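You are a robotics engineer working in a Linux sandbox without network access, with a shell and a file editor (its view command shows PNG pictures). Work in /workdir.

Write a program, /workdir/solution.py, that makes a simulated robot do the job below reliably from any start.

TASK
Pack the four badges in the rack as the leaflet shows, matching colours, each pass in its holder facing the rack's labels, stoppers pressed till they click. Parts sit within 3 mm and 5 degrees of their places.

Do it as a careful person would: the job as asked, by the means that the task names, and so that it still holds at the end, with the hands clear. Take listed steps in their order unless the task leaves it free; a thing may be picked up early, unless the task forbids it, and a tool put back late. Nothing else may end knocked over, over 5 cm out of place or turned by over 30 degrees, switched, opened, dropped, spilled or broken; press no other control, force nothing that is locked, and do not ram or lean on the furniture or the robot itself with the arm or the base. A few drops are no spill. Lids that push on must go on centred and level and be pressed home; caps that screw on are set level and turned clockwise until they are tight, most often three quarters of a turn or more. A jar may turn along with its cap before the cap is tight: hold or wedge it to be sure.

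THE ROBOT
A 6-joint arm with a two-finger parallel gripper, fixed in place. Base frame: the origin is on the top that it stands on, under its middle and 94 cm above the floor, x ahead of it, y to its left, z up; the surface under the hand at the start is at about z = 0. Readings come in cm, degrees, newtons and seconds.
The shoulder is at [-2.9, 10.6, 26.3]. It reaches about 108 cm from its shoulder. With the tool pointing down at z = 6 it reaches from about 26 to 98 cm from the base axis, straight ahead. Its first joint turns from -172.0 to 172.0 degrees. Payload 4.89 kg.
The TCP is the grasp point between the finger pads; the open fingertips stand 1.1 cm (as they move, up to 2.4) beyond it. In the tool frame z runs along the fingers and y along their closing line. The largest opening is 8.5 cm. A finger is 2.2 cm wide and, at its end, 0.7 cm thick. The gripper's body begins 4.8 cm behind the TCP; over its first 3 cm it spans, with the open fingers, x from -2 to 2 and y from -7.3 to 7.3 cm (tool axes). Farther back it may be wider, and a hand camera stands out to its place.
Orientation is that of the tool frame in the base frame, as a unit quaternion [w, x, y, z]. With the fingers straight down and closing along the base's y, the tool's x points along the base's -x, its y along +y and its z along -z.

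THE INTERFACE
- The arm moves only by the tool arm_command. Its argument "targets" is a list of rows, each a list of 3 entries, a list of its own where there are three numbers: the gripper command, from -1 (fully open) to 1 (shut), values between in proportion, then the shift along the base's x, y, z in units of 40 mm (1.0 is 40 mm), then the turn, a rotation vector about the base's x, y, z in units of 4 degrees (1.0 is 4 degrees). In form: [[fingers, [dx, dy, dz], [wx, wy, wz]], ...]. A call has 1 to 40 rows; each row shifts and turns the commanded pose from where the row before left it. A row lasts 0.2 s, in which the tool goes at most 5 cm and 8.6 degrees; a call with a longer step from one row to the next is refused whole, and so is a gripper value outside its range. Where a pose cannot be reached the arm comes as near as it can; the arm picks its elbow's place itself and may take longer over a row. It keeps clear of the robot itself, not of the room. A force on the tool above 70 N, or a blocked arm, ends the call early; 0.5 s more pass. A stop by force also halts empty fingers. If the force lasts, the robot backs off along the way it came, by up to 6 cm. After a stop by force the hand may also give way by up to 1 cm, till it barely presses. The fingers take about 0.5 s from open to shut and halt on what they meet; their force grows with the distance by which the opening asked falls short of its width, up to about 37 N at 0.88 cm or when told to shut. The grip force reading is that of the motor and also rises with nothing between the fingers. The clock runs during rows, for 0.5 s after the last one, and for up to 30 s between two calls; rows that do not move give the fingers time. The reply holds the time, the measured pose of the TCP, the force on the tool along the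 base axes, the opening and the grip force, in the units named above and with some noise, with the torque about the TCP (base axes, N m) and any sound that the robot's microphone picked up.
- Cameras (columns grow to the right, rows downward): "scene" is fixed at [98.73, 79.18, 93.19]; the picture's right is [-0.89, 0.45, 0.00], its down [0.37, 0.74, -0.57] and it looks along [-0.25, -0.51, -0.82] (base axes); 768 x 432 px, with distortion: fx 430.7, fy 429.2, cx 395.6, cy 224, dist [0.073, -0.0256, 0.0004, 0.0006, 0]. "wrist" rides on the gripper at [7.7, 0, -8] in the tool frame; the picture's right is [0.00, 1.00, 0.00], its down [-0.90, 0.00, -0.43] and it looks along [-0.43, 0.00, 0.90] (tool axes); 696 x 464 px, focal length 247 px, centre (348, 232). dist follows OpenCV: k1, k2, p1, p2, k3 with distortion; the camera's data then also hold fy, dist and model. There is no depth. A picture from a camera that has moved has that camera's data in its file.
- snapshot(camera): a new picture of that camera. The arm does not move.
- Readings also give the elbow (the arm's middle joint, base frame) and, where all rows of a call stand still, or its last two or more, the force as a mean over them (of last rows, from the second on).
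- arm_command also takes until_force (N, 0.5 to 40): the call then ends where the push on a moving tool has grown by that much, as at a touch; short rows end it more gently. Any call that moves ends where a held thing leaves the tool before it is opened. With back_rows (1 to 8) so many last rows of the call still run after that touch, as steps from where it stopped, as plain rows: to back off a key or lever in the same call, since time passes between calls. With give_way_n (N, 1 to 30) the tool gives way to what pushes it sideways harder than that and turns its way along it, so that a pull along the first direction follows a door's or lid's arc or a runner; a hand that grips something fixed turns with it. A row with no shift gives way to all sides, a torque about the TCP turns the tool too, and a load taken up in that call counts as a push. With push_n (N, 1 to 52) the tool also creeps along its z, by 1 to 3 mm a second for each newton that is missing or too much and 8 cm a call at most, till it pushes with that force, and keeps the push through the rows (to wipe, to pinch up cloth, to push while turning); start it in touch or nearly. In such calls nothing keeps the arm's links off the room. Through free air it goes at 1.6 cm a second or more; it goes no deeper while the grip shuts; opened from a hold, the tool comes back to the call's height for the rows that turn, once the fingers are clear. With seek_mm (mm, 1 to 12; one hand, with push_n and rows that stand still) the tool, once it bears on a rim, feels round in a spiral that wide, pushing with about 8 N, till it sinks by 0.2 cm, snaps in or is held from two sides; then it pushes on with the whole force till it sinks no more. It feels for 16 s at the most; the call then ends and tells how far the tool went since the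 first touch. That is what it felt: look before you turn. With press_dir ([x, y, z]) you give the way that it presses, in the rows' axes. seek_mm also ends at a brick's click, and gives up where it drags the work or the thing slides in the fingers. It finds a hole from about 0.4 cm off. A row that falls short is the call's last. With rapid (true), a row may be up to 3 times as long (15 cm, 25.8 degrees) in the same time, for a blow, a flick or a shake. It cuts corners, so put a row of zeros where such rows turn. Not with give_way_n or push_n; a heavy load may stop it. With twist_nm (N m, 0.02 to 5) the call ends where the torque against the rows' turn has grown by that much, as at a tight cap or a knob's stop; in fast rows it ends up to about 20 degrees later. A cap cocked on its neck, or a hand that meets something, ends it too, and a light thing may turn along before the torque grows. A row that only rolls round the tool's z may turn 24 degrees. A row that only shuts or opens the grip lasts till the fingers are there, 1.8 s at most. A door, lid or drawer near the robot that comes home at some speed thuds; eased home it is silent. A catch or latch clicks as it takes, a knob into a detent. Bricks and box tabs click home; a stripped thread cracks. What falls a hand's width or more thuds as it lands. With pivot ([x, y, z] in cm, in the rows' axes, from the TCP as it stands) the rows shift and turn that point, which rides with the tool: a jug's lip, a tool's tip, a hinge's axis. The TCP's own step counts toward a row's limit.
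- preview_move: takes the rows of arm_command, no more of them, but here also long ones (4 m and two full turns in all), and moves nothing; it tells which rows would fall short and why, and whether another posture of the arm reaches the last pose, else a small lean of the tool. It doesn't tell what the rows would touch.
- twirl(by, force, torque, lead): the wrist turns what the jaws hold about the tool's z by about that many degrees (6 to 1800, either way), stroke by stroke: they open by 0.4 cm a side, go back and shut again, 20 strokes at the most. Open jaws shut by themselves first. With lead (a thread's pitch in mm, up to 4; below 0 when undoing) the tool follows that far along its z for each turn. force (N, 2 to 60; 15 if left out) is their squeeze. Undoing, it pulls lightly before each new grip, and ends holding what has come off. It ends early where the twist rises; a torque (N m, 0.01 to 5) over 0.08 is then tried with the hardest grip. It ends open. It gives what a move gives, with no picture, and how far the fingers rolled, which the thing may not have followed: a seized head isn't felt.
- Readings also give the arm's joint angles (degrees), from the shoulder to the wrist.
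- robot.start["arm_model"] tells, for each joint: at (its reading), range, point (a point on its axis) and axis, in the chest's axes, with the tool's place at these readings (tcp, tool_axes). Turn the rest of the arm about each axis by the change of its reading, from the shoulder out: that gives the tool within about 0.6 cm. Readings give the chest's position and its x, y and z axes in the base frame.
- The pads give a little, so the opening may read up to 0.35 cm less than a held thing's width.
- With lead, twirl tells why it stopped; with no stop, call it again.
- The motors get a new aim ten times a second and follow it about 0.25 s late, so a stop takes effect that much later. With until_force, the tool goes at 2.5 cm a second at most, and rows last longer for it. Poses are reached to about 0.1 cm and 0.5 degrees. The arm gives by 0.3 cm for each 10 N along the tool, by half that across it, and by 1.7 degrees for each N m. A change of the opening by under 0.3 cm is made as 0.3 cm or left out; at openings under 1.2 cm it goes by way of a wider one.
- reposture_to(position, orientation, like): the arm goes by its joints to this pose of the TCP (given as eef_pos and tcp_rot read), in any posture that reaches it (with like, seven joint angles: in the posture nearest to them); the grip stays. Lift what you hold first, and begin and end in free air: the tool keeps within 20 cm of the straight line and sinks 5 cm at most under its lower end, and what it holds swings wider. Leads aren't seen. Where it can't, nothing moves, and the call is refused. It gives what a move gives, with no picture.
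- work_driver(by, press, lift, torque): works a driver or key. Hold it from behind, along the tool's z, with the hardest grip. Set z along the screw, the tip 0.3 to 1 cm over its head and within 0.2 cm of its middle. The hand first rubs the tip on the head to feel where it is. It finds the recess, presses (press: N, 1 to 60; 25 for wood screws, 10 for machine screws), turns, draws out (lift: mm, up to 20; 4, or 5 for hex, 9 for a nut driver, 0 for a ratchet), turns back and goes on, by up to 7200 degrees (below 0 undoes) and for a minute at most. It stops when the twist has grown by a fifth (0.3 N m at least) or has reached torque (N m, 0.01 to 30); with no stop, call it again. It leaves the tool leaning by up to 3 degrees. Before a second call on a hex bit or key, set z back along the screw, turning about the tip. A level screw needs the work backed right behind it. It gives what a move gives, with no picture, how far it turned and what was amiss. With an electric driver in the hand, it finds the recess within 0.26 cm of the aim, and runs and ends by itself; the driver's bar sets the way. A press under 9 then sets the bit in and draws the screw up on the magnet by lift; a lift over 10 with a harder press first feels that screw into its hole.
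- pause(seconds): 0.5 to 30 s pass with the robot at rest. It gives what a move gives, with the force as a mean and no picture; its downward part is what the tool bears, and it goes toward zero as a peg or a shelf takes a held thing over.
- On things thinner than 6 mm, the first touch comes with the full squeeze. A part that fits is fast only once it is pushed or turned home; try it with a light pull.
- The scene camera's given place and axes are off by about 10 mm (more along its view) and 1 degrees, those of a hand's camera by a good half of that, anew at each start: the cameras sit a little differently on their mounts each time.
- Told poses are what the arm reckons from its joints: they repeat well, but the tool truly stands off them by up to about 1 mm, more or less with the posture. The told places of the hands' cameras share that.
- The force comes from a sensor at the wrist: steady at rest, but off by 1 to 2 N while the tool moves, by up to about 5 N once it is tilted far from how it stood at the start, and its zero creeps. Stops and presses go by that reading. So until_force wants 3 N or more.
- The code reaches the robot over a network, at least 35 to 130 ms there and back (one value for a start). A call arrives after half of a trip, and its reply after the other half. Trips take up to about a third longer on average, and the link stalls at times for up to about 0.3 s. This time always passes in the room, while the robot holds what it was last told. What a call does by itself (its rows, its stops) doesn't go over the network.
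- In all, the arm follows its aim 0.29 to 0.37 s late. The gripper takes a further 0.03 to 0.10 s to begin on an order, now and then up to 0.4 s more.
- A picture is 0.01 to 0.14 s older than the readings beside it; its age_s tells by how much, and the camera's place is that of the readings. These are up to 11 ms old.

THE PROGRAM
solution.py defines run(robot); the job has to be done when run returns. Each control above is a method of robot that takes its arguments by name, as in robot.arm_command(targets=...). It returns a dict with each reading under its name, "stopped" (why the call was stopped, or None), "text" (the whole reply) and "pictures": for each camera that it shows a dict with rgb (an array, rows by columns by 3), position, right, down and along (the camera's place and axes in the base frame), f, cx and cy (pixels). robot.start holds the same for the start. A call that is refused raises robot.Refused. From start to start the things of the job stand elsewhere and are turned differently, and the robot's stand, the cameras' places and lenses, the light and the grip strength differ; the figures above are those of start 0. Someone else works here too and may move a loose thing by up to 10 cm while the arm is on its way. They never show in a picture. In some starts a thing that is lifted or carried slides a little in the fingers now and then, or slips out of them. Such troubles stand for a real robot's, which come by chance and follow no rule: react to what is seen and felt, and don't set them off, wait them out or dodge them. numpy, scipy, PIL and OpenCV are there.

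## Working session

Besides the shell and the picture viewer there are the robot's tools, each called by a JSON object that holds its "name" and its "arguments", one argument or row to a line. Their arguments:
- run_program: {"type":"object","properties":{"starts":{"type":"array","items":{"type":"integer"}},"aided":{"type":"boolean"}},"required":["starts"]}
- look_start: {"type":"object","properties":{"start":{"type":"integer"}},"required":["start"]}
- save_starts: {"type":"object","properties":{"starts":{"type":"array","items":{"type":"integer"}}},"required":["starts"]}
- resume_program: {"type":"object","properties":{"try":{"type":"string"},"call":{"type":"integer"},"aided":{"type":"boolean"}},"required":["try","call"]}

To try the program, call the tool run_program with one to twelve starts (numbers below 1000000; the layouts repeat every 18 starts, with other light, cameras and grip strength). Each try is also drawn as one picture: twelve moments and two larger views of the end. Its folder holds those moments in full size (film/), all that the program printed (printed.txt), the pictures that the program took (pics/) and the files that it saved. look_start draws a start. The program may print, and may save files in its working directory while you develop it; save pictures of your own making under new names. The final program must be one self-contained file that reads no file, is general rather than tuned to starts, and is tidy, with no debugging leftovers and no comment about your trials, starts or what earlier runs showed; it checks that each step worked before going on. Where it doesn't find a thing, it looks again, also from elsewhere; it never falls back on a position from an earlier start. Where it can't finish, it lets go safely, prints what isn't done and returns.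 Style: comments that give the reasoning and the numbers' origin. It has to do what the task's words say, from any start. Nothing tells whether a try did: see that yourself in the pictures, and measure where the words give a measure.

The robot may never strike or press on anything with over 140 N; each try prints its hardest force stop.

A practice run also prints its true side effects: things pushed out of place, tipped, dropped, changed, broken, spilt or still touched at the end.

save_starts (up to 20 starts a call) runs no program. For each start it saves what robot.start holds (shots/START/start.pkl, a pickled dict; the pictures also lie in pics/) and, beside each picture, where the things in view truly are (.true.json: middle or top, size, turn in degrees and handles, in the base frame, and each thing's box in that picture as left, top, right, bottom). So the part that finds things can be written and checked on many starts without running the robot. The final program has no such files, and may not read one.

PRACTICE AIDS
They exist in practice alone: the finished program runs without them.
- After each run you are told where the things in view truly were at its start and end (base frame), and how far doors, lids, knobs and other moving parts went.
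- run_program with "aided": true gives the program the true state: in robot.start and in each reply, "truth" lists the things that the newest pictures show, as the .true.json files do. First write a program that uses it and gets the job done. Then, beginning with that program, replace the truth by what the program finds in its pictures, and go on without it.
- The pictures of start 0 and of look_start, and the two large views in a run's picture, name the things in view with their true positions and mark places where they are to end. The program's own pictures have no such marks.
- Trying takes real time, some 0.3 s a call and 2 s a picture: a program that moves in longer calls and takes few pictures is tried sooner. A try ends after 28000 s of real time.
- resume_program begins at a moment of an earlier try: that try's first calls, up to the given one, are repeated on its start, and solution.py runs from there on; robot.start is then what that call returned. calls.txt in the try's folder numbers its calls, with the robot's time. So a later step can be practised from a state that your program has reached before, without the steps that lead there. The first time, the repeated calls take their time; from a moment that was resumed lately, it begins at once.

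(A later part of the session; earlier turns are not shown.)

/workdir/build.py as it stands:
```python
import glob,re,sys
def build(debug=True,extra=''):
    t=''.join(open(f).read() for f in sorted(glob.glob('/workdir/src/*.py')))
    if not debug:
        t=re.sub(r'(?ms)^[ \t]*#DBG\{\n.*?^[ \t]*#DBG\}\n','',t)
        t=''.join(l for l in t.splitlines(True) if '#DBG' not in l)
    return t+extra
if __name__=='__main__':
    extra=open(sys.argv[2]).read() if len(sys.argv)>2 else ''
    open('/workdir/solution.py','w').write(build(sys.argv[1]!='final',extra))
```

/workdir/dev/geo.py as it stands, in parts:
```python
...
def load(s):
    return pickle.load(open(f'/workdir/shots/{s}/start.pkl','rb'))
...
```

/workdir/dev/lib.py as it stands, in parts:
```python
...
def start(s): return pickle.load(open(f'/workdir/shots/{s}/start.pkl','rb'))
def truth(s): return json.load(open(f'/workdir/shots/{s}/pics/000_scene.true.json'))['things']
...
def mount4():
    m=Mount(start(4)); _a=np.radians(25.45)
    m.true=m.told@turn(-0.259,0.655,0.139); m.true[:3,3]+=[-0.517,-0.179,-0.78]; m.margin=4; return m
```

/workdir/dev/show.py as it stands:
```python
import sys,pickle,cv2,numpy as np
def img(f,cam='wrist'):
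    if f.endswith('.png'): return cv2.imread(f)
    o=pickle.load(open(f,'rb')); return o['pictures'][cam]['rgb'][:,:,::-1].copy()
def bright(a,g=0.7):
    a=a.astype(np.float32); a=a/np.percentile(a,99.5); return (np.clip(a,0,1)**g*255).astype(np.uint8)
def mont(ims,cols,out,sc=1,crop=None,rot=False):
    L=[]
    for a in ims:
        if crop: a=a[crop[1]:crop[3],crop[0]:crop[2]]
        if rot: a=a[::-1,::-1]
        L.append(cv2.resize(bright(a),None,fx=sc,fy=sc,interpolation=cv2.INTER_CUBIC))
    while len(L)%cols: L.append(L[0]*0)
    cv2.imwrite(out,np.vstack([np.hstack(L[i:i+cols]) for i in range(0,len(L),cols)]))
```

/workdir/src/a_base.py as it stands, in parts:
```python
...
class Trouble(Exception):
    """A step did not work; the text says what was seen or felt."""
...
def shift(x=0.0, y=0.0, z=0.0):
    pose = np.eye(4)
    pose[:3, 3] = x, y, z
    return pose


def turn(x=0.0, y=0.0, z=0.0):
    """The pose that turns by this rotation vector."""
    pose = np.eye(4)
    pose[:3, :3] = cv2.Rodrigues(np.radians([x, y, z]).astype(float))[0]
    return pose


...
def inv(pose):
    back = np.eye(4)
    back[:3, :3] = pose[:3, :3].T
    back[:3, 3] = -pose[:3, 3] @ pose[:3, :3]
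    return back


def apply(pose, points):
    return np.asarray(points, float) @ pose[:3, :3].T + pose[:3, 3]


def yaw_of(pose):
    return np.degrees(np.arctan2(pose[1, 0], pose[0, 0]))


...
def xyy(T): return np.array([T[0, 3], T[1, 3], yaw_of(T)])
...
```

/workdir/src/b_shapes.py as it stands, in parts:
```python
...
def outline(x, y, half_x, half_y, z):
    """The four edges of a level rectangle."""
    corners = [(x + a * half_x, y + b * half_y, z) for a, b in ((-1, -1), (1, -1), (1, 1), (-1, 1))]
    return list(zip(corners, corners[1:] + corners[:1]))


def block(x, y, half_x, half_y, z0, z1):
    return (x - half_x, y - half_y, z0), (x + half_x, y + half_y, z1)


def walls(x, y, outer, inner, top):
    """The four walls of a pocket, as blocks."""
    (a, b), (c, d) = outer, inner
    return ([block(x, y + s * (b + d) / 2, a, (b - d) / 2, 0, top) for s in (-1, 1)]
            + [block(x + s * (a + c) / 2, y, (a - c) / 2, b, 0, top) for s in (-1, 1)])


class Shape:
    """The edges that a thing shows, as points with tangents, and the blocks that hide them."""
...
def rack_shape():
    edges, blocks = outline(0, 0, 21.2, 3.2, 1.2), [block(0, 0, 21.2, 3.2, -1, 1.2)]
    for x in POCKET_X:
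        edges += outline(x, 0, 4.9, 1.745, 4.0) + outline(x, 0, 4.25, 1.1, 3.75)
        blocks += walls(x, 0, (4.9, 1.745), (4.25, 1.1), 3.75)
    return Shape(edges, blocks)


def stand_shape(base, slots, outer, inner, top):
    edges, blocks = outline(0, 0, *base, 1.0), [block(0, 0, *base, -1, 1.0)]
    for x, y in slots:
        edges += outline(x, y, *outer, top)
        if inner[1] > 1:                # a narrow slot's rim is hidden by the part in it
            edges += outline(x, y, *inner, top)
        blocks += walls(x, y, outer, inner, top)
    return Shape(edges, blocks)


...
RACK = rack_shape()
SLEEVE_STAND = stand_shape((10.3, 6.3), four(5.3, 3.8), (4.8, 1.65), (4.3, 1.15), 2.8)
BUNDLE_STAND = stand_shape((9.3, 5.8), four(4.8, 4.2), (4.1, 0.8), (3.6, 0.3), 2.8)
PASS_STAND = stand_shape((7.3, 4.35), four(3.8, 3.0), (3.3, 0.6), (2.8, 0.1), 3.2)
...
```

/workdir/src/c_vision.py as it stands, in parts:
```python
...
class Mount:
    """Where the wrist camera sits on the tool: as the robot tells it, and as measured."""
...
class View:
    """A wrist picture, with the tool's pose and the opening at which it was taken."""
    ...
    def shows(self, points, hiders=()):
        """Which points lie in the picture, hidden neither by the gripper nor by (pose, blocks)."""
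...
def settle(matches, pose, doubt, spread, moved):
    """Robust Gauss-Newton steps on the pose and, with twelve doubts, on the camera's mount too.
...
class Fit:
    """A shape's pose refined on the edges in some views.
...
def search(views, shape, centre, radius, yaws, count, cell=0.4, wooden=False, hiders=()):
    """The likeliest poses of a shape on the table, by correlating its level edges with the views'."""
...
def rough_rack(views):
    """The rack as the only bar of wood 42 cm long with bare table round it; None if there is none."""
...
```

{"name": "run_program", "arguments": {
  "starts": [9,10,11,12,13,14,15,16,17],
  "aided": true
}}

```text
start 9: the program crashed; ended at 23 s after 15 calls; force stops 0; side effects: none; picture: runs/015_start9/film.png
truly, at the start (base frame, cm): clear badge sleeve middle [58.1, -57.8, 6.8], turned 64.0 degrees; orange lanyard bundle middle [100.7, -2.1, 6.2], turned 63.0 degrees; visitor pass middle [87.0, -4.7, 5.3], turned 35.0 degrees; clear badge sleeve middle [62.8, -48.3, 6.8], turned 64.0 degrees; black lanyard bundle middle [108.2, -5.9, 6.2], turned 63.0 degrees; staff pass middle [83.5, 0.3, 5.3], turned 35.0 degrees; clear badge sleeve middle [51.3, -54.4, 6.8], turned 64.0 degrees; blue lanyard bundle middle [105.0, 6.5, 6.2], turned 63.0 degrees; contractor pass middle [80.7, -9.0, 5.3], turned 35.0 degrees; clear badge sleeve middle [56.0, -44.9, 6.8], turned 64.0 degrees; green lanyard bundle middle [112.5, 2.7, 6.2], turned 63.0 degrees; press pass middle [77.4, -4.3, 5.3], turned 35.0 degrees; sleeve stopper middle [75.6, 2.5, 0.9], turned -151.0 degrees; sleeve stopper middle [55.4, -22.2, 0.9], turned -83.0 degrees; sleeve stopper middle [47.0, -30.6, 0.9], turned -162.0 degrees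; sleeve stopper middle [60.1, -10.1, 0.9], turned -22.0 degrees
truly, at the end (base frame, cm): clear badge sleeve middle [58.1, -57.8, 6.8], turned 64.0 degrees; orange lanyard bundle middle [100.7, -2.1, 6.2], turned 63.0 degrees; visitor pass middle [87.0, -4.7, 5.3], turned 35.0 degrees; clear badge sleeve middle [62.8, -48.3, 6.8], turned 64.0 degrees; black lanyard bundle middle [108.2, -5.9, 6.2], turned 63.0 degrees; staff pass middle [83.5, 0.3, 5.3], turned 35.0 degrees; clear badge sleeve middle [51.3, -54.4, 6.8], turned 64.0 degrees; blue lanyard bundle middle [105.0, 6.5, 6.2], turned 63.0 degrees; contractor pass middle [80.7, -9.0, 5.3], turned 35.0 degrees; clear badge sleeve middle [56.0, -44.9, 6.8], turned 64.0 degrees; green lanyard bundle middle [112.5, 2.7, 6.2], turned 63.0 degrees; press pass middle [77.4, -4.3, 5.3], turned 35.0 degrees; sleeve stopper middle [75.6, 2.5, 0.9], turned -151.0 degrees; sleeve stopper middle [55.4, -22.2, 0.9], turned -83.0 degrees; sleeve stopper middle [47.0, -30.6, 0.9], turned -162.0 degrees; sleeve stopper middle [60.1, -10.1, 0.9], turned -22.0 degrees
Traceback (most recent call last):
  File "solution.py", line 654, in run
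    rack = rough_rack(V); log(xyy(rack)); _TAG[0] = 'high'
                          ~~~^^^^^^^^^^^
  File "solution.py", line 91, in log
    if a[0] == 'cmd':
       ^^^^^^^^^^^^^
ValueError: The truth value of an array with more than one element is ambiguous. Use a.any() or a.all()

start 10: the program crashed; ended at 24 s after 15 calls; force stops 0; side effects: none; picture: runs/015_start10/film.png
truly, at the start (base frame, cm): clear badge sleeve middle [69.7, -20.6, 6.8], turned 85.0 degrees; orange lanyard bundle middle [69.2, 54.2, 6.2], turned 55.0 degrees; visitor pass middle [58.8, 37.6, 5.3], turned 126.0 degrees; clear badge sleeve middle [70.7, -10.0, 6.8], turned 85.0 degrees; black lanyard bundle middle [76.1, 49.4, 6.2], turned 55.0 degrees; staff pass middle [53.9, 34.1, 5.3], turned 126.0 degrees; clear badge sleeve middle [62.1, -19.8, 6.8], turned 85.0 degrees; blue lanyard bundle middle [74.7, 62.0, 6.2], turned 55.0 degrees; contractor pass middle [63.3, 31.4, 5.3], turned 126.0 degrees; clear badge sleeve middle [63.1, -9.3, 6.8], turned 85.0 degrees; green lanyard bundle middle [81.6, 57.2, 6.2], turned 55.0 degrees; press pass middle [58.6, 28.1, 5.3], turned 126.0 degrees; sleeve stopper middle [58.3, 17.2, 0.9], turned 161.0 degrees; sleeve stopper middle [71.0, 15.1, 0.9], turned -171.0 degrees; sleeve stopper middle [54.2, -1.2, 0.9], turned -114.0 degrees; sleeve stopper middle [64.8, 1.7, 0.9], turned 129.0 degrees
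truly, at the end (base frame, cm): clear badge sleeve middle [69.7, -20.6, 6.8], turned 85.0 degrees; orange lanyard bundle middle [69.2, 54.2, 6.2], turned 55.0 degrees; visitor pass middle [58.8, 37.6, 5.3], turned 126.0 degrees; clear badge sleeve middle [70.7, -10.0, 6.8], turned 85.0 degrees; black lanyard bundle middle [76.1, 49.4, 6.2], turned 55.0 degrees; staff pass middle [53.9, 34.1, 5.3], turned 126.0 degrees; clear badge sleeve middle [62.1, -19.8, 6.8], turned 85.0 degrees; blue lanyard bundle middle [74.7, 62.0, 6.2], turned 55.0 degrees; contractor pass middle [63.3, 31.4, 5.3], turned 126.0 degrees; clear badge sleeve middle [63.1, -9.3, 6.8], turned 85.0 degrees; green lanyard bundle middle [81.6, 57.2, 6.2], turned 55.0 degrees; press pass middle [58.6, 28.1, 5.3], turned 126.0 degrees; sleeve stopper middle [58.3, 17.2, 0.9], turned 161.0 degrees; sleeve stopper middle [71.0, 15.1, 0.9], turned -171.0 degrees; sleeve stopper middle [54.2, -1.2, 0.9], turned -114.0 degrees; sleeve stopper middle [64.8, 1.7, 0.9], turned 129.0 degrees
Traceback (most recent call last):
  File "solution.py", line 654, in run
    rack = rough_rack(V); log(xyy(rack)); _TAG[0] = 'high'
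                          ~~~^^^^^^^^^^^
  File "solution.py", line 91, in log
    if a[0] == 'cmd':
       ^^^^^^^^^^^^^
ValueError: The truth value of an array with more than one element is ambiguous. Use a.any() or a.all()

start 11: the program crashed; ended at 24 s after 15 calls; force stops 0; side effects: none; picture: runs/015_start11/film.png
truly, at the start (base frame, cm): clear badge sleeve middle [47.0, -78.1, 6.8], turned 83.0 degrees; orange lanyard bundle middle [88.0, -11.7, 6.2], turned 14.0 degrees; visitor pass middle [82.3, -26.9, 5.3], turned 44.0 degrees; clear badge sleeve middle [48.2, -67.5, 6.8], turned 83.0 degrees; black lanyard bundle middle [90.0, -19.9, 6.2], turned 14.0 degrees; staff pass middle [78.1, -22.6, 5.3], turned 44.0 degrees; clear badge sleeve middle [39.4, -77.1, 6.8], turned 83.0 degrees; blue lanyard bundle middle [97.3, -9.4, 6.2], turned 14.0 degrees; contractor pass middle [76.9, -32.3, 5.3], turned 44.0 degrees; clear badge sleeve middle [40.7, -66.6, 6.8], turned 83.0 degrees; green lanyard bundle middle [99.4, -17.6, 6.2], turned 14.0 degrees; press pass middle [72.9, -28.1, 5.3], turned 44.0 degrees; sleeve stopper middle [67.7, -19.3, 0.9], turned -88.0 degrees; sleeve stopper middle [63.0, -31.5, 0.9], turned -54.0 degrees; sleeve stopper middle [57.5, -36.5, 0.9], turned -31.0 degrees; sleeve stopper middle [51.7, -47.7, 0.9], turned 120.0 degrees
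truly, at the end (base frame, cm): clear badge sleeve middle [47.0, -78.1, 6.8], turned 83.0 degrees; orange lanyard bundle middle [88.0, -11.7, 6.2], turned 14.0 degrees; visitor pass middle [82.3, -26.9, 5.3], turned 44.0 degrees; clear badge sleeve middle [48.2, -67.5, 6.8], turned 83.0 degrees; black lanyard bundle middle [90.0, -19.9, 6.2], turned 14.0 degrees; staff pass middle [78.1, -22.6, 5.3], turned 44.0 degrees; clear badge sleeve middle [39.4, -77.1, 6.8], turned 83.0 degrees; blue lanyard bundle middle [97.3, -9.4, 6.2], turned 14.0 degrees; contractor pass middle [76.9, -32.3, 5.3], turned 44.0 degrees; clear badge sleeve middle [40.7, -66.6, 6.8], turned 83.0 degrees; green lanyard bundle middle [99.4, -17.6, 6.2], turned 14.0 degrees; press pass middle [72.9, -28.1, 5.3], turned 44.0 degrees; sleeve stopper middle [67.7, -19.3, 0.9], turned -88.0 degrees; sleeve stopper middle [63.0, -31.5, 0.9], turned -54.0 degrees; sleeve stopper middle [57.5, -36.5, 0.9], turned -31.0 degrees; sleeve stopper middle [51.7, -47.7, 0.9], turned 120.0 degrees
Traceback (most recent call last):
  File "solution.py", line 654, in run
    rack = rough_rack(V); log(xyy(rack)); _TAG[0] = 'high'
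                          ~~~^^^^^^^^^^^
  File "solution.py", line 91, in log
    if a[0] == 'cmd':
       ^^^^^^^^^^^^^
ValueError: The truth value of an array with more than one element is ambiguous. Use a.any() or a.all()

start 12: the program crashed; ended at 23 s after 15 calls; force stops 0; side effects: none; picture: runs/015_start12/film.png
truly, at the start (base frame, cm): clear badge sleeve middle [46.9, -1.6, 6.8], turned 83.0 degrees; orange lanyard bundle middle [41.0, 73.2, 6.2], turned 118.0 degrees; visitor pass middle [26.6, 61.5, 5.3], turned 99.0 degrees; clear badge sleeve middle [48.2, 8.9, 6.8], turned 83.0 degrees; black lanyard bundle middle [48.4, 77.2, 6.2], turned 118.0 degrees; staff pass middle [20.6, 60.6, 5.3], turned 99.0 degrees; clear badge sleeve middle [39.4, -0.7, 6.8], turned 83.0 degrees; blue lanyard bundle middle [36.4, 81.7, 6.2], turned 118.0 degrees; contractor pass middle [27.7, 54.0, 5.3], turned 99.0 degrees; clear badge sleeve middle [40.6, 9.8, 6.8], turned 83.0 degrees; green lanyard bundle middle [43.8, 85.7, 6.2], turned 118.0 degrees; press pass middle [22.0, 53.1, 5.3], turned 99.0 degrees; sleeve stopper middle [28.2, 41.1, 0.9], turned 153.0 degrees; sleeve stopper middle [28.5, 32.4, 0.9], turned -18.0 degrees; sleeve stopper middle [22.2, 12.4, 0.9], turned 31.0 degrees; sleeve stopper middle [12.1, 43.8, 0.9], turned 40.0 degrees
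truly, at the end (base frame, cm): clear badge sleeve middle [46.9, -1.6, 6.8], turned 83.0 degrees; orange lanyard bundle middle [41.0, 73.2, 6.2], turned 118.0 degrees; visitor pass middle [26.6, 61.5, 5.3], turned 99.0 degrees; clear badge sleeve middle [48.2, 8.9, 6.8], turned 83.0 degrees; black lanyard bundle middle [48.4, 77.2, 6.2], turned 118.0 degrees; staff pass middle [20.6, 60.6, 5.3], turned 99.0 degrees; clear badge sleeve middle [39.4, -0.7, 6.8], turned 83.0 degrees; blue lanyard bundle middle [36.4, 81.7, 6.2], turned 118.0 degrees; contractor pass middle [27.7, 54.0, 5.3], turned 99.0 degrees; clear badge sleeve middle [40.6, 9.8, 6.8], turned 83.0 degrees; green lanyard bundle middle [43.8, 85.7, 6.2], turned 118.0 degrees; press pass middle [22.0, 53.1, 5.3], turned 99.0 degrees; sleeve stopper middle [28.2, 41.1, 0.9], turned 153.0 degrees; sleeve stopper middle [28.5, 32.4, 0.9], turned -18.0 degrees; sleeve stopper middle [22.2, 12.4, 0.9], turned 31.0 degrees; sleeve stopper middle [12.1, 43.8, 0.9], turned 40.0 degrees
Traceback (most recent call last):
  File "solution.py", line 654, in run
    rack = rough_rack(V); log(xyy(rack)); _TAG[0] = 'high'
                          ~~~^^^^^^^^^^^
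  File "solution.py", line 91, in log
    if a[0] == 'cmd':
       ^^^^^^^^^^^^^
ValueError: The truth value of an array with more than one element is ambiguous. Use a.any() or a.all()

start 13: the program crashed; ended at 25 s after 15 calls; force stops 0; side effects: none; picture: runs/015_start13/film.png
truly, at the start (base frame, cm): clear badge sleeve middle [70.5, -12.7, 6.8], turned 74.0 degrees; orange lanyard bundle middle [74.7, 60.3, 6.2], turned 82.0 degrees; visitor pass middle [77.0, 40.5, 5.3], turned 72.0 degrees; clear badge sleeve middle [73.4, -2.5, 6.8], turned 74.0 degrees; black lanyard bundle middle [83.1, 59.1, 6.2], turned 82.0 degrees; staff pass middle [71.3, 42.3, 5.3], turned 72.0 degrees; clear badge sleeve middle [63.2, -10.7, 6.8], turned 74.0 degrees; blue lanyard bundle middle [76.1, 69.8, 6.2], turned 82.0 degrees; contractor pass middle [74.7, 33.3, 5.3], turned 72.0 degrees; clear badge sleeve middle [66.1, -0.5, 6.8], turned 74.0 degrees; green lanyard bundle middle [84.4, 68.6, 6.2], turned 82.0 degrees; press pass middle [69.3, 35.0, 5.3], turned 72.0 degrees; sleeve stopper middle [59.2, 39.7, 0.9], turned 4.0 degrees; sleeve stopper middle [94.6, -5.3, 0.9], turned -93.0 degrees; sleeve stopper middle [72.7, 20.3, 0.9], turned 13.0 degrees; sleeve stopper middle [60.1, 10.9, 0.9], turned -90.0 degrees
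truly, at the end (base frame, cm): clear badge sleeve middle [70.5, -12.7, 6.8], turned 74.0 degrees; orange lanyard bundle middle [74.7, 60.3, 6.2], turned 82.0 degrees; visitor pass middle [77.0, 40.5, 5.3], turned 72.0 degrees; clear badge sleeve middle [73.4, -2.5, 6.8], turned 74.0 degrees; black lanyard bundle middle [83.1, 59.1, 6.2], turned 82.0 degrees; staff pass middle [71.3, 42.3, 5.3], turned 72.0 degrees; clear badge sleeve middle [63.2, -10.7, 6.8], turned 74.0 degrees; blue lanyard bundle middle [76.1, 69.8, 6.2], turned 82.0 degrees; contractor pass middle [74.7, 33.3, 5.3], turned 72.0 degrees; clear badge sleeve middle [66.1, -0.5, 6.8], turned 74.0 degrees; green lanyard bundle middle [84.4, 68.6, 6.2], turned 82.0 degrees; press pass middle [69.3, 35.0, 5.3], turned 72.0 degrees; sleeve stopper middle [59.2, 39.7, 0.9], turned 4.0 degrees; sleeve stopper middle [94.6, -5.3, 0.9], turned -93.0 degrees; sleeve stopper middle [72.7, 20.3, 0.9], turned 13.0 degrees; sleeve stopper middle [60.1, 10.9, 0.9], turned -90.0 degrees
Traceback (most recent call last):
  File "solution.py", line 654, in run
    rack = rough_rack(V); log(xyy(rack)); _TAG[0] = 'high'
                          ~~~^^^^^^^^^^^
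  File "solution.py", line 91, in log
    if a[0] == 'cmd':
       ^^^^^^^^^^^^^
ValueError: The truth value of an array with more than one element is ambiguous. Use a.any() or a.all()

start 14: the program crashed; ended at 22 s after 15 calls; force stops 0; side effects: none; picture: runs/015_start14/film.png
truly, at the start (base frame, cm): clear badge sleeve middle [93.0, 7.1, 6.8], turned 134.0 degrees; orange lanyard bundle middle [28.3, 48.5, 6.2], turned 98.0 degrees; visitor pass middle [49.6, 38.0, 5.3], turned 120.0 degrees; clear badge sleeve middle [85.6, 14.7, 6.8], turned 134.0 degrees; black lanyard bundle middle [36.6, 49.6, 6.2], turned 98.0 degrees; staff pass middle [44.5, 34.9, 5.3], turned 120.0 degrees; clear badge sleeve middle [87.5, 1.8, 6.8], turned 134.0 degrees; blue lanyard bundle middle [26.9, 58.0, 6.2], turned 98.0 degrees; contractor pass middle [53.5, 31.4, 5.3], turned 120.0 degrees; clear badge sleeve middle [80.1, 9.4, 6.8], turned 134.0 degrees; green lanyard bundle middle [35.2, 59.2, 6.2], turned 98.0 degrees; press pass middle [48.5, 28.5, 5.3], turned 120.0 degrees; sleeve stopper middle [102.3, 19.9, 0.9], turned 169.0 degrees; sleeve stopper middle [71.5, 18.6, 0.9], turned 174.0 degrees; sleeve stopper middle [65.0, 26.4, 0.9], turned 132.0 degrees; sleeve stopper middle [74.2, 0.1, 0.9], turned -38.0 degrees
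truly, at the end (base frame, cm): clear badge sleeve middle [93.0, 7.1, 6.8], turned 134.0 degrees; orange lanyard bundle middle [28.3, 48.5, 6.2], turned 98.0 degrees; visitor pass middle [49.6, 38.0, 5.3], turned 120.0 degrees; clear badge sleeve middle [85.6, 14.7, 6.8], turned 134.0 degrees; black lanyard bundle middle [36.6, 49.6, 6.2], turned 98.0 degrees; staff pass middle [44.5, 34.9, 5.3], turned 120.0 degrees; clear badge sleeve middle [87.5, 1.8, 6.8], turned 134.0 degrees; blue lanyard bundle middle [26.9, 58.0, 6.2], turned 98.0 degrees; contractor pass middle [53.5, 31.4, 5.3], turned 120.0 degrees; clear badge sleeve middle [80.1, 9.4, 6.8], turned 134.0 degrees; green lanyard bundle middle [35.2, 59.2, 6.2], turned 98.0 degrees; press pass middle [48.5, 28.5, 5.3], turned 120.0 degrees; sleeve stopper middle [102.3, 19.9, 0.9], turned 169.0 degrees; sleeve stopper middle [71.5, 18.6, 0.9], turned 174.0 degrees; sleeve stopper middle [65.0, 26.4, 0.9], turned 132.0 degrees; sleeve stopper middle [74.3, 0.2, 0.9], turned -40.0 degrees
Traceback (most recent call last):
  File "solution.py", line 654, in run
    rack = rough_rack(V); log(xyy(rack)); _TAG[0] = 'high'
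                          ~~~^^^^^^^^^^^
  File "solution.py", line 91, in log
    if a[0] == 'cmd':
       ^^^^^^^^^^^^^
ValueError: The truth value of an array with more than one element is ambiguous. Use a.any() or a.all()

start 15: the program crashed; ended at 23 s after 15 calls; force stops 0; side effects: none; picture: runs/015_start15/film.png
truly, at the start (base frame, cm): clear badge sleeve middle [62.8, -23.4, 6.8], turned 70.0 degrees; orange lanyard bundle middle [66.1, 52.3, 6.2], turned 73.0 degrees; visitor pass middle [59.2, 38.7, 5.3], turned 77.0 degrees; clear badge sleeve middle [66.5, -13.4, 6.8], turned 70.0 degrees; black lanyard bundle middle [74.1, 49.8, 6.2], turned 73.0 degrees; staff pass middle [53.3, 40.1, 5.3], turned 77.0 degrees; clear badge sleeve middle [55.7, -20.7, 6.8], turned 70.0 degrees; blue lanyard bundle middle [69.0, 61.4, 6.2], turned 73.0 degrees; contractor pass middle [57.4, 31.3, 5.3], turned 77.0 degrees; clear badge sleeve middle [59.4, -10.8, 6.8], turned 70.0 degrees; green lanyard bundle middle [77.0, 58.9, 6.2], turned 73.0 degrees; press pass middle [51.8, 32.6, 5.3], turned 77.0 degrees; sleeve stopper middle [89.5, -4.6, 0.9], turned 176.0 degrees; sleeve stopper middle [49.9, 16.7, 0.9], turned 101.0 degrees; sleeve stopper middle [64.1, 19.0, 0.9], turned -180.0 degrees; sleeve stopper middle [64.7, 2.4, 0.9], turned -159.0 degrees
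truly, at the end (base frame, cm): clear badge sleeve middle [62.8, -23.4, 6.8], turned 70.0 degrees; orange lanyard bundle middle [66.1, 52.3, 6.2], turned 73.0 degrees; visitor pass middle [59.2, 38.7, 5.3], turned 77.0 degrees; clear badge sleeve middle [66.5, -13.4, 6.8], turned 70.0 degrees; black lanyard bundle middle [74.1, 49.8, 6.2], turned 73.0 degrees; staff pass middle [53.3, 40.1, 5.3], turned 77.0 degrees; clear badge sleeve middle [55.7, -20.7, 6.8], turned 70.0 degrees; blue lanyard bundle middle [69.0, 61.4, 6.2], turned 73.0 degrees; contractor pass middle [57.4, 31.3, 5.3], turned 77.0 degrees; clear badge sleeve middle [59.4, -10.8, 6.8], turned 70.0 degrees; green lanyard bundle middle [77.0, 58.9, 6.2], turned 73.0 degrees; press pass middle [51.8, 32.6, 5.3], turned 77.0 degrees; sleeve stopper middle [89.5, -4.6, 0.9], turned 176.0 degrees; sleeve stopper middle [49.9, 16.7, 0.9], turned 101.0 degrees; sleeve stopper middle [64.1, 19.0, 0.9], turned -180.0 degrees; sleeve stopper middle [64.7, 2.4, 0.9], turned -159.0 degrees
Traceback (most recent call last):
  File "solution.py", line 654, in run
    rack = rough_rack(V); log(xyy(rack)); _TAG[0] = 'high'
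                          ~~~^^^^^^^^^^^
  File "solution.py", line 91, in log
    if a[0] == 'cmd':
       ^^^^^^^^^^^^^
ValueError: The truth value of an array with more than one element is ambiguous. Use a.any() or a.all()

start 16: the program crashed; ended at 23 s after 15 calls; force stops 0; side effects: none; picture: runs/015_start16/film.png
truly, at the start (base frame, cm): clear badge sleeve middle [82.6, -22.5, 6.8], turned 77.0 degrees; orange lanyard bundle middle [77.3, 51.3, 6.2], turned 86.0 degrees; visitor pass middle [72.6, 32.4, 5.3], turned 93.0 degrees; clear badge sleeve middle [85.0, -12.2, 6.8], turned 77.0 degrees; black lanyard bundle middle [85.7, 50.7, 6.2], turned 86.0 degrees; staff pass middle [66.6, 32.1, 5.3], turned 93.0 degrees; clear badge sleeve middle [75.2, -20.7, 6.8], turned 77.0 degrees; blue lanyard bundle middle [77.9, 60.8, 6.2], turned 86.0 degrees; contractor pass middle [72.9, 24.8, 5.3], turned 93.0 degrees; clear badge sleeve middle [77.6, -10.4, 6.8], turned 77.0 degrees; green lanyard bundle middle [86.3, 60.3, 6.2], turned 86.0 degrees; press pass middle [67.2, 24.5, 5.3], turned 93.0 degrees; sleeve stopper middle [64.4, 13.0, 0.9], turned 30.0 degrees; sleeve stopper middle [66.0, -3.0, 0.9], turned 90.0 degrees; sleeve stopper middle [64.2, -17.8, 0.9], turned 159.0 degrees; sleeve stopper middle [74.8, 10.8, 0.9], turned -170.0 degrees
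truly, at the end (base frame, cm): clear badge sleeve middle [82.6, -22.5, 6.8], turned 77.0 degrees; orange lanyard bundle middle [77.3, 51.3, 6.2], turned 86.0 degrees; visitor pass middle [72.6, 32.4, 5.3], turned 93.0 degrees; clear badge sleeve middle [85.0, -12.2, 6.8], turned 77.0 degrees; black lanyard bundle middle [85.7, 50.7, 6.2], turned 86.0 degrees; staff pass middle [66.6, 32.1, 5.3], turned 93.0 degrees; clear badge sleeve middle [75.2, -20.7, 6.8], turned 77.0 degrees; blue lanyard bundle middle [77.9, 60.8, 6.2], turned 86.0 degrees; contractor pass middle [72.9, 24.8, 5.3], turned 93.0 degrees; clear badge sleeve middle [77.6, -10.4, 6.8], turned 77.0 degrees; green lanyard bundle middle [86.3, 60.3, 6.2], turned 86.0 degrees; press pass middle [67.2, 24.5, 5.3], turned 93.0 degrees; sleeve stopper middle [64.4, 13.0, 0.9], turned 30.0 degrees; sleeve stopper middle [66.0, -3.0, 0.9], turned 90.0 degrees; sleeve stopper middle [64.2, -17.8, 0.9], turned 159.0 degrees; sleeve stopper middle [74.8, 10.8, 0.9], turned -170.0 degrees
Traceback (most recent call last):
  File "solution.py", line 654, in run
    rack = rough_rack(V); log(xyy(rack)); _TAG[0] = 'high'
                          ~~~^^^^^^^^^^^
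  File "solution.py", line 91, in log
    if a[0] == 'cmd':
       ^^^^^^^^^^^^^
ValueError: The truth value of an array with more than one element is ambiguous. Use a.any() or a.all()

start 17: the program crashed; ended at 24 s after 15 calls; force stops 0; side effects: none; picture: runs/015_start17/film.png
truly, at the start (base frame, cm): clear badge sleeve middle [73.7, -18.3, 6.8], turned 87.0 degrees; orange lanyard bundle middle [72.0, 54.4, 6.2], turned 120.0 degrees; visitor pass middle [70.3, 41.7, 5.3], turned 81.0 degrees; clear badge sleeve middle [74.3, -7.7, 6.8], turned 87.0 degrees; black lanyard bundle middle [79.3, 58.6, 6.2], turned 120.0 degrees; staff pass middle [64.4, 42.7, 5.3], turned 81.0 degrees; clear badge sleeve middle [66.1, -17.9, 6.8], turned 87.0 degrees; blue lanyard bundle middle [67.3, 62.8, 6.2], turned 120.0 degrees; contractor pass middle [69.1, 34.2, 5.3], turned 81.0 degrees; clear badge sleeve middle [66.7, -7.3, 6.8], turned 87.0 degrees; green lanyard bundle middle [74.5, 66.9, 6.2], turned 120.0 degrees; press pass middle [63.5, 35.2, 5.3], turned 81.0 degrees; sleeve stopper middle [62.5, 4.3, 0.9], turned 68.0 degrees; sleeve stopper middle [48.2, 5.7, 0.9], turned 119.0 degrees; sleeve stopper middle [61.8, 24.1, 0.9], turned 6.0 degrees; sleeve stopper middle [70.7, 15.3, 0.9], turned 19.0 degrees
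truly, at the end (base frame, cm): clear badge sleeve middle [73.7, -18.3, 6.8], turned 87.0 degrees; orange lanyard bundle middle [72.0, 54.4, 6.2], turned 120.0 degrees; visitor pass middle [70.3, 41.7, 5.3], turned 81.0 degrees; clear badge sleeve middle [74.3, -7.7, 6.8], turned 87.0 degrees; black lanyard bundle middle [79.3, 58.6, 6.2], turned 120.0 degrees; staff pass middle [64.4, 42.7, 5.3], turned 81.0 degrees; clear badge sleeve middle [66.1, -17.9, 6.8], turned 87.0 degrees; blue lanyard bundle middle [67.3, 62.8, 6.2], turned 120.0 degrees; contractor pass middle [69.1, 34.2, 5.3], turned 81.0 degrees; clear badge sleeve middle [66.7, -7.3, 6.8], turned 87.0 degrees; green lanyard bundle middle [74.5, 66.9, 6.2], turned 120.0 degrees; press pass middle [63.5, 35.2, 5.3], turned 81.0 degrees; sleeve stopper middle [62.5, 4.3, 0.9], turned 68.0 degrees; sleeve stopper middle [48.2, 5.7, 0.9], turned 119.0 degrees; sleeve stopper middle [61.8, 24.1, 0.9], turned 6.0 degrees; sleeve stopper middle [70.7, 15.3, 0.9], turned 19.0 degrees
Traceback (most recent call last):
  File "solution.py", line 654, in run
    rack = rough_rack(V); log(xyy(rack)); _TAG[0] = 'high'
                          ~~~^^^^^^^^^^^
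  File "solution.py", line 91, in log
    if a[0] == 'cmd':
       ^^^^^^^^^^^^^
ValueError: The truth value of an array with more than one element is ambiguous. Use a.any() or a.all()
```

```bash
cd /workdir; ls runs | tail -18 | tr '\n' ' '; cat runs/014_start4/log.txt | cut -c1-170
```

```text
014_start0 014_start1 014_start2 014_start3 014_start4 014_start5 014_start6 014_start7 014_start8 015_start10 015_start11 015_start12 015_start13 015_start14 015_start15 015_start16 015_start17 015_start9   cmd 5  1.7 [31.36, -37.01, 45.07] F [0.0, 0.2, -0.5] [-0.04, -0.02, 0.0] w 8.51 0.0  
  cmd 26  7.7 [5.93, -52.02, 57.93] F [0.7, -0.3, -0.1] [0.04, 0.1, 0.01] w 8.51 0.1  
look 0 survey [5.94, -51.92, 57.94]
  cmd 9  10.3 [32.06, -45.01, 58.02] F [-0.4, -0.3, 0.2] [0.05, -0.05, 0.0] w 8.51 0.1  
look 1 survey [32.02, -44.94, 58.05]
  cmd 9  13.0 [50.99, -26.0, 58.0] F [-0.6, -0.1, -0.3] [0.01, -0.1, 0.0] w 8.51 0.0  
look 2 survey [50.97, -25.94, 58.02]
  cmd 9  15.7 [58.02, 0.01, 57.98] F [0.0, -0.2, 0.2] [0.04, -0.02, 0.01] w 8.51 0.1  
look 3 survey [57.97, 0.02, 57.99]
  cmd 9  18.4 [51.06, 25.95, 58.05] F [0.2, 0.0, 0.1] [0.0, 0.03, 0.01] w 8.51 0.2  
look 4 survey [51.0, 25.96, 58.03]
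  cmd 9  21.0 [31.98, 45.04, 57.98] F [-0.2, -0.1, -0.1] [0.03, -0.03, 0.01] w 8.51 0.1  
look 5 survey [31.94, 45.02, 57.98]
  cmd 9  23.7 [6.01, 52.0, 57.98] F [0.0, 0.0, 0.2] [0.01, -0.01, 0.01] w 8.51 0.0  
look 6 survey [5.98, 51.97, 57.98]
```

```bash
cd /workdir; sed -i "s/    if a\[0\] == 'cmd':/    if isinstance(a[0], str) and a[0] == 'cmd':/" src/a_base.py
for s in $(seq 0 17); do d=$(ls -d runs/01[45]_start$s); mkdir -p data/v$s; cp $d/v*.pkl data/v$s/; done
cat >> dev/lib.py <<'E'
def lv(f,m):
    o=pickle.load(open(f,'rb')); p=dict(o['picture']); p['rgb']=cv2.imdecode(p['rgb'],1)
    v=View(p,o['width'],m); v.truth=o['truth']; v.tag=o['tag']; v.saved=o['mount']; return v
def views(d,m): return [lv(f,m) for f in sorted(glob.glob(f'/workdir/{d}/v[0-9]*.pkl'))]
def dm(m): 
    e=inv(m.told)@m.true; return np.r_[e[:3,3],Rotation.from_matrix(e[:3,:3]).as_rotvec(degrees=True)]
def tparts(T,kind):
    out=[]
    for t in T:
        k=[k for k in ('stopper','sleeve','bundle','pass') if k in t['name']][0]
        if k==kind: out.append(shift(t['centre'][0],t['centre'][1],t['foot_top_z'][0])@turn(z=t['yaw']+180))
    return out
def tstand(s,kind):
    T=tparts(truth(s),kind); c=T[0].copy(); c[:3,3]=np.mean([t[:3,3] for t in T],0); c[2,3]=0; return c
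def err(a,b):
    e=xyy(inv(b)@a); e[2]=(e[2]+90)%180-90; return e
E
cat >> src/c_vision.py <<'E'


def calibrate(views, rack, leeway):
    """Measures the camera's mount on the rack, seen with the hand turned in different ways.

    Each view first finds the rack by itself, within leeway of the given pose; then one rack pose
    and one mount have to explain the edges of all of them.  Returns that joint fit.
    """
    matches = []
    for view in views:
        if view.shows(apply(rack, RACK.points)).mean() > 0.4:
            (_, pose), = search([view], RACK, rack[:2, 3], leeway, yaw_of(rack) + np.arange(-5, 6), 1, wooden=True)
            fit = Fit([view], RACK, pose, (1, 1, 1, 0, 0, 3), (4, 3, 2))
            if fit.support > 0.4:
                matches += fit.matches
    if len(matches) < 2:
        raise Trouble("the rack shows in too few pictures to calibrate the camera")
    doubt, moved = (3, 3, 0, 0, 0, 5) + (0.1,) * 3 + (0.1,) * 3, np.zeros(12)
    for spread in (20, 4, 1):
        rack = settle(matches, rack, doubt, spread, moved)
    views[0].mount.margin = 5
    return Fit([match[0] for match in matches], RACK, rack, doubt, (3, 2, 2))
E
cd dev; cat > c1.py <<'E'
from lib import *
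out={}
for s in range(18):
    m=Mount(start(s)); m.margin=25; V=views(f'data/v{s}',m); t0=time.time()
    r=rough_rack(V); t1=time.time()
    f=calibrate(V,r,4)
    line=[]
    for kind,S in (('sleeve',SLEEVE_STAND),('bundle',BUNDLE_STAND),('pass',PASS_STAND)):
        T=tstand(s,kind); g=Fit(V,S,T); line.append(f'{err(g.pose,T)} {g.support:.2f}')
    print(s,f'{t1-t0:.1f} {time.time()-t1:.1f}',len(f.matches),f'{f.support:.2f}',xyy(f.pose),dm(m),*line)
    out[s]=(m.true,f.pose)
pickle.dump(out,open('cal.pkl','wb'))
print(dm(mount4()))
E
python c1.py
```

```text
0 0.8 0.6 3 0.58 [80.64 30.15 89.68] [-0.06 -0.15 -0.07  0.02 -0.31  0.04] [-0.16 -0.11  0.45] 0.62 [-0.29 -0.04  0.17] 0.43 [-0.26 -0.35 -0.44] 0.57
1 0.7 0.6 4 0.55 [85.32 20.01 89.4 ] [ 0.65 -0.01  0.66 -0.02  0.39 -0.17] [-0.1  -0.14  0.17] 0.62 [-0.05 -0.03 -0.2 ] 0.60 [-0.2   0.05  0.83] 0.44
2 0.6 0.5 3 0.62 [ 74.07  38.7  134.97] [-0.05  0.21 -0.02 -0.17  0.34 -0.01] [-0.1  -0.5  -0.06] 0.63 [ 0.02 -0.09  0.09] 0.53 [-0.02 -0.09  1.29] 0.49
3 0.4 0.3 3 0.84 [ 74.75 -20.42  89.75] [-0.28  0.27 -0.34 -0.53 -0.06 -0.07] [ 0.02 -0.54 -0.1 ] 0.66 [ 0.38 -0.19  0.15] 0.57 [ 0.37 -0.21  0.15] 0.63
4 0.4 0.5 5 0.81 [ 45.03 -19.73   0.3 ] [ 0.11  0.65 -0.53 -0.23  0.53 -0.13] [-0.31  0.32  0.03] 0.59 [ 0.07  0.04 -0.2 ] 0.46 [ 0.07 -0.02 -0.12] 0.51
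5 0.5 0.4 4 0.64 [ 88.11 -25.06  44.65] [-0.19  0.09 -0.38  0.14  0.36  0.26] [-0.1  -0.45  0.09] 0.59 [ 0.47 -0.47 -0.9 ] 0.48 [ 0.43 -0.55  0.14] 0.51
6 0.5 0.6 4 0.66 [74.97 25.31 90.16] [ 0.12 -0.31  0.28  0.14  0.05  0.16] [-0.33 -0.37  0.05] 0.63 [-0.32 -0.21 -0.84] 0.47 [ 0.03 -0.21  0.37] 0.55
7 0.7 0.5 3 0.64 [ 74.54  46.64 135.31] [ 0.17 -0.27  0.53  0.03  0.06  0.02] [-0.12  0.19  0.23] 0.63 [-0.56 -0.13 -0.12] 0.65 [-0.15  0.13 -0.09] 0.49
8 0.7 0.7 4 0.51 [84.87 20.01 89.47] [ 0.2  -0.06 -0.19  0.35  0.16  0.18] [-0.09 -0.25 -0.1 ] 0.49 [-0.09 -0.04  0.06] 0.45 [-0.19 -0.37  0.48] 0.44
9 0.7 0.5 3 0.65 [ 81.27 -24.86  44.86] [-0.29  0.34 -0.47 -0.12  0.14 -0.  ] [-0.29 -0.51  0.37] 0.55 [ 0.11 -0.61 -0.27] 0.64 [ 0.2  -0.49  0.86] 0.51
10 0.8 0.7 4 0.54 [80.36 19.19 89.61] [ 0.01 -0.15  0.35 -0.08 -0.09 -0.05] [ 0.23 -0.17 -1.76] 0.54 [0.3  0.58 0.  ] 0.46 [ 0.67  0.03 -1.49] 0.48
11 0.7 0.6 3 0.67 [ 74.68 -46.01  45.07] [ 0.11 -0.09  0.33  0.11  0.14 -0.01] [-0.3   0.24  0.15] 0.66 [-0.15 -0.35  1.42] 0.57 [-0.2  -0.51  0.31] 0.51
12 0.8 0.5 3 0.74 [40.4  45.81 90.23] [ 0.23  0.27  0.65 -0.15  0.51 -0.31] [-0.29  0.04 -0.34] 0.48 [-1.08  0.25  0.5 ] 0.56 [-0.05  0.03  0.25] 0.35
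13 0.7 0.6 4 0.64 [85.48 30.96 90.52] [ 0.48  0.22  0.87 -0.22  0.51 -0.39] [-0.47 -0.09  0.94] 0.56 [-0.18 -0.1  -0.15] 0.37 [-0.76 -0.65  1.39] 0.62
14 0.5 0.3 3 0.80 [ 67.05  39.48 135.36] [ 0.03  0.    0.56  0.01  0.02 -0.25] [-0.43 -0.04  0.58] 0.61 [-0.29 -0.23  0.55] 0.63 [-0.41  0.16  0.22] 0.64
15 0.4 0.3 3 0.65 [75.03 19.58 89.95] [-0.09  0.09 -0.03 -0.16  0.17  0.03] [ 0.38  0.01 -0.67] 0.58 [0.39 0.2  0.3 ] 0.48 [ 0.32  0.22 -0.05] 0.51
16 0.4 0.5 4 0.64 [85.14 20.33 89.97] [-0.42 -0.13 -0.23  0.53  0.    0.28] [-0.31 -0.33 -0.48] 0.71 [-0.32 -0.43  0.28] 0.55 [-0.35 -0.28  0.27] 0.43
17 0.5 0.3 4 0.65 [79.99 25.   89.97] [ 0.    0.17 -0.23 -0.17  0.35  0.14] [-0.11 -0.32 -0.36] 0.56 [ 0.02 -0.57 -0.23] 0.54 [ 0.1  -0.33 -1.78] 0.39
[-0.18  0.8  -0.48 -0.26  0.66  0.14]
```

```bash
cd /workdir; python - <<'E'
s=open('src/c_vision.py').read()
s=s.replace("(3, 3, 0, 0, 0, 5) + (0.1,) * 3 + (0.1,) * 3","(3, 3, 0, 0, 0, 5) + (0.4,) * 6")
open('src/c_vision.py','w').write(s)
s=open('src/b_shapes.py').read()
i=s.index('def stand_shape')
s=s[:i]+'''def leaflet_shape():
    """The board's outline and its long printed lines."""
    lines = [((-21, 0), (21, 0)), ((-21, 30), (21, 30)), ((-21, 0), (-21, 30)), ((21, 0), (21, 30)),
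             ((-20, 26.8), (20, 26.8)), ((-20, 13.6), (20, 13.6)), ((-20, 7.2), (-6.4, 7.2)), ((-20, 5.3), (-6.4, 5.3))]
    return Shape([apply(LEAFLET_LEAN, [(x, 0, z) for x, z in line]) for line in lines], spacing=1.0)


class Kind:
    """One sort of part, and the stand with four slots that it comes in (all widths are halves)."""

    def __init__(self, name, size, base, slot, outer, inner, top):
        self.name, self.size, self.height = name, size, size[2]
        self.base, self.outer, self.top = base, outer, top
        self.slots = [(a * slot[0], b * slot[1]) for a in (-1, 1) for b in (-1, 1)]
        edges, blocks = outline(0, 0, *base, 1.0), [block(0, 0, *base, -1, 1.0)]
        for x, y in self.slots:
            edges += outline(x, y, *outer, top)
            if inner[1] > 1:            # a narrow slot's rim is hidden by the part in it
                edges += outline(x, y, *inner, top)
            blocks += walls(x, y, outer, inner, top)
        self.stand = Shape(edges, blocks)


LEAFLET_LEAN = turn(x=32)
RACK, LEAFLET = rack_shape(), leaflet_shape()
SLEEVE = Kind("sleeve", (4.2, 1.05, 11.6), (10.3, 6.3), (5.3, 3.8), (4.8, 1.65), (4.3, 1.15), 2.8)
BUNDLE = Kind("bundle", (3.7, 0.65, 10.4), (9.3, 5.8), (4.8, 4.2), (4.1, 0.8), (3.6, 0.3), 2.8)
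PASS = Kind("pass", (2.7, 0.04, 8.56), (7.3, 4.35), (3.8, 3.0), (3.3, 0.6), (2.8, 0.1), 3.2)
STOPPER = Shape(outline(0, 0, 4.2, 1.05, 1.7) + outline(0, 0, 4.2, 1.05, 0.6),
                [block(0, 0, 4.2, 1.05, 0.6, 1.7)], 0.3)
'''
open('src/b_shapes.py','w').write(s)
E
cd dev; cat > c2.py <<'E'
from lib import *
R,LF=pickle.load(open('layout.pkl','rb'))
out={}
for s in range(18):
    m=Mount(start(s)); m.margin=25; V=views(f'data/v{s}',m)
    r=calibrate(V,rough_rack(V),4).pose
    if (inv(r)@R[s])[0,0]<0: r=r@turn(z=180)
    t0=time.time(); line=[]
    for K in (SLEEVE,BUNDLE,PASS):
        T=tstand(s,K.name); c=search(V,K.stand,r[:2,3],55,range(0,180,4),6,cell=0.5,wooden=True)
        good=[i for i,(sc,p) in enumerate(c) if np.hypot(*err(p,T)[:2])<1.3 and abs(err(p,T)[2])<5]
        g=Fit(V,K.stand,c[0][1])
        line.append(f'{K.name} {good[:1]} {c[0][0]:.2f} {c[1][0]:.2f} {err(g.pose,T)} {g.support:.2f}|')
    t1=time.time()
    c=search(V,LEAFLET,apply(r,(0,-32,0)),20,yaw_of(r)+np.arange(-24,25,1.5),4,cell=0.5)
    fs=sorted([Fit(V,LEAFLET,p,(2,2,0,0,0,3),(6,3,2)) for sc,p in c],key=lambda f:-f.support)
    print(s,f'{t1-t0:.1f} {time.time()-t1:.1f}',*line,'leaf',xyy(inv(r)@fs[0].pose),[round(float(f.support),2) for f in fs])
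    out[s]=(m.true,r,fs[0].pose)
pickle.dump(out,open('cal.pkl','wb'))
E
python c2.py
```

```text
0 2.0 0.8 sleeve [0] 0.55 0.38 [-0.2   0.03  0.41] 0.57| bundle [1] 0.45 0.43 [69.13 -0.26 -5.84] 0.49| pass [0] 0.43 0.37 [-0.26 -0.17 -0.65] 0.55| leaf [ -9.59 -35.08   8.59] [0.48, 0.38, 0.38, 0.37]
1 2.0 0.9 sleeve [0] 0.55 0.40 [-0.04 -0.33  0.03] 0.62| bundle [1] 0.46 0.45 [ 64.32 -24.57 -32.14] 0.47| pass [0] 0.42 0.36 [-0.14 -0.61 -1.29] 0.50| leaf [  0.19 -31.35  -0.51] [0.58, 0.53, 0.48, 0.45]
2 1.8 0.8 sleeve [0] 0.49 0.39 [ 0.19 -0.53 -0.03] 0.65| bundle [5] 0.51 0.42 [ 0.17 -1.7  -0.05] 0.47| pass [1] 0.44 0.44 [-29.12  11.93  19.54] 0.43| leaf [  2.23 -34.74  -0.3 ] [0.48, 0.46, 0.43, 0.36]
3 2.3 1.1 sleeve [0] 0.54 0.40 [ 0.14 -0.95 -2.14] 0.54| bundle [0] 0.51 0.40 [ 0.56 -0.71  0.89] 0.51| pass [0] 0.51 0.41 [ 0.55 -0.21 -0.01] 0.62| leaf [ -5.34 -31.38   1.93] [0.62, 0.57, 0.54, 0.49]
4 1.7 0.8 sleeve [0] 0.44 0.37 [-0.44  0.41  0.01] 0.58| bundle [2] 0.38 0.33 [65.72 37.71 -8.9 ] 0.49| pass [0] 0.47 0.36 [ 0.14  0.03 -0.26] 0.53| leaf [  2.74 -27.7   -1.08] [0.61, 0.52, 0.48, 0.47]
5 1.5 0.6 sleeve [0] 0.54 0.40 [ 0.18 -0.77 -0.18] 0.60| bundle [1] 0.45 0.40 [ 69.79 -23.48  -4.3 ] 0.51| pass [2] 0.38 0.36 [48.7  -2.59  5.57] 0.47| leaf [ -4.63 -32.82   0.56] [0.4, 0.31, 0.28, 0.27]
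6 2.0 0.8 sleeve [0] 0.61 0.38 [-0.11 -0.49 -0.43] 0.60| bundle [1] 0.50 0.43 [ 67.19 -16.41 -13.38] 0.59| pass [0] 0.47 0.44 [ 0.14 -0.72  1.37] 0.62| leaf [ -8.11 -32.85   1.09] [0.52, 0.42, 0.28, 0.24]
7 2.1 0.9 sleeve [0] 0.48 0.39 [0.68 0.67 0.06] 0.62| bundle [0] 0.42 0.41 [-0.45  0.81 -0.42] 0.50| pass [] 0.43 0.36 [ 0.65  0.89 -3.17] 0.46| leaf [  5.17 -34.14   0.46] [0.63, 0.55, 0.49, 0.48]
8 1.6 0.5 sleeve [0] 0.51 0.40 [-0.38  0.05  0.12] 0.46| bundle [0] 0.42 0.41 [-0.29 -0.89 -3.46] 0.41| pass [1] 0.41 0.40 [ 44.21  -6.81 -15.74] 0.38| leaf [ -0.99 -34.4    0.14] [0.46, 0.43, 0.37, 0.36]
9 1.4 0.6 sleeve [0] 0.61 0.42 [-0.19 -0.68 -0.35] 0.61| bundle [2] 0.48 0.42 [ 68.25 -21.61   0.71] 0.56| pass [2] 0.43 0.38 [45.55 20.74 29.71] 0.43| leaf [  5.93 -32.97  -6.17] [0.45, 0.33, 0.33, 0.3]
10 1.7 0.7 sleeve [0] 0.48 0.38 [ 0.98 -0.65 -1.5 ] 0.53| bundle [] 0.43 0.41 [64.24 33.05 28.78] 0.57| pass [0] 0.43 0.40 [ 0.96 -0.22 -2.2 ] 0.48| leaf [  9.26 -33.88  -1.86] [0.57, 0.47, 0.45, 0.36]
11 2.0 0.9 sleeve [0] 0.52 0.39 [-0.41  0.02  0.04] 0.64| bundle [0] 0.42 0.40 [ 0.11 -0.42 -0.  ] 0.51| pass [0] 0.43 0.41 [-0.   -0.58  0.16] 0.49| leaf [ -2.33 -34.64  -1.94] [0.47, 0.42, 0.36, 0.36]
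12 1.9 0.8 sleeve [0] 0.54 0.37 [-0.36  0.01  0.5 ] 0.62| bundle [] 0.47 0.38 [-0.52 -1.06 -2.42] 0.49| pass [0] 0.48 0.37 [-0.33 -0.32  0.3 ] 0.47| leaf [ -3.74 -34.49   3.44] [0.47, 0.4, 0.38, 0.33]
13 1.4 0.6 sleeve [0] 0.53 0.37 [-0.59 -0.41  0.89] 0.58| bundle [2] 0.45 0.42 [70.15 -1.54 -7.12] 0.49| pass [] 0.46 0.36 [-0.4  -0.92  0.77] 0.63| leaf [  9.8  -32.53  -1.05] [0.5, 0.48, 0.46, 0.41]
14 2.1 0.9 sleeve [0] 0.57 0.36 [-0.7   0.36  1.07] 0.64| bundle [0] 0.52 0.43 [-0.25 -0.89  0.56] 0.54| pass [0] 0.50 0.43 [-0.51  0.02  0.39] 0.65| leaf [  1.69 -31.4    9.3 ] [0.62, 0.62, 0.56, 0.53]
15 1.4 0.6 sleeve [0] 0.55 0.39 [ 0.55  0.04 -1.28] 0.57| bundle [1] 0.44 0.43 [73.1  10.6  -5.51] 0.43| pass [0] 0.46 0.40 [ 0.46  0.47 -0.44] 0.44| leaf [ -5.93 -32.79   6.34] [0.56, 0.55, 0.49, 0.46]
16 1.5 0.9 sleeve [0] 0.59 0.41 [-0.19 -0.56 -0.54] 0.68| bundle [1] 0.47 0.41 [72.12  2.49 -9.37] 0.46| pass [] 0.44 0.39 [-0.19 -0.89 -1.05] 0.62| leaf [  6.36 -34.37  -3.79] [0.57, 0.52, 0.51, 0.45]
17 1.9 0.6 sleeve [0] 0.59 0.40 [ 0.3  -0.59 -0.97] 0.57| bundle [2] 0.48 0.44 [ 62.27 -40.36 -33.74] 0.55| pass [0] 0.44 0.39 [ 0.34 -0.35 -0.77] 0.55| leaf [-11.5  -26.01   3.09] [0.45, 0.43, 0.42, 0.4]
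```

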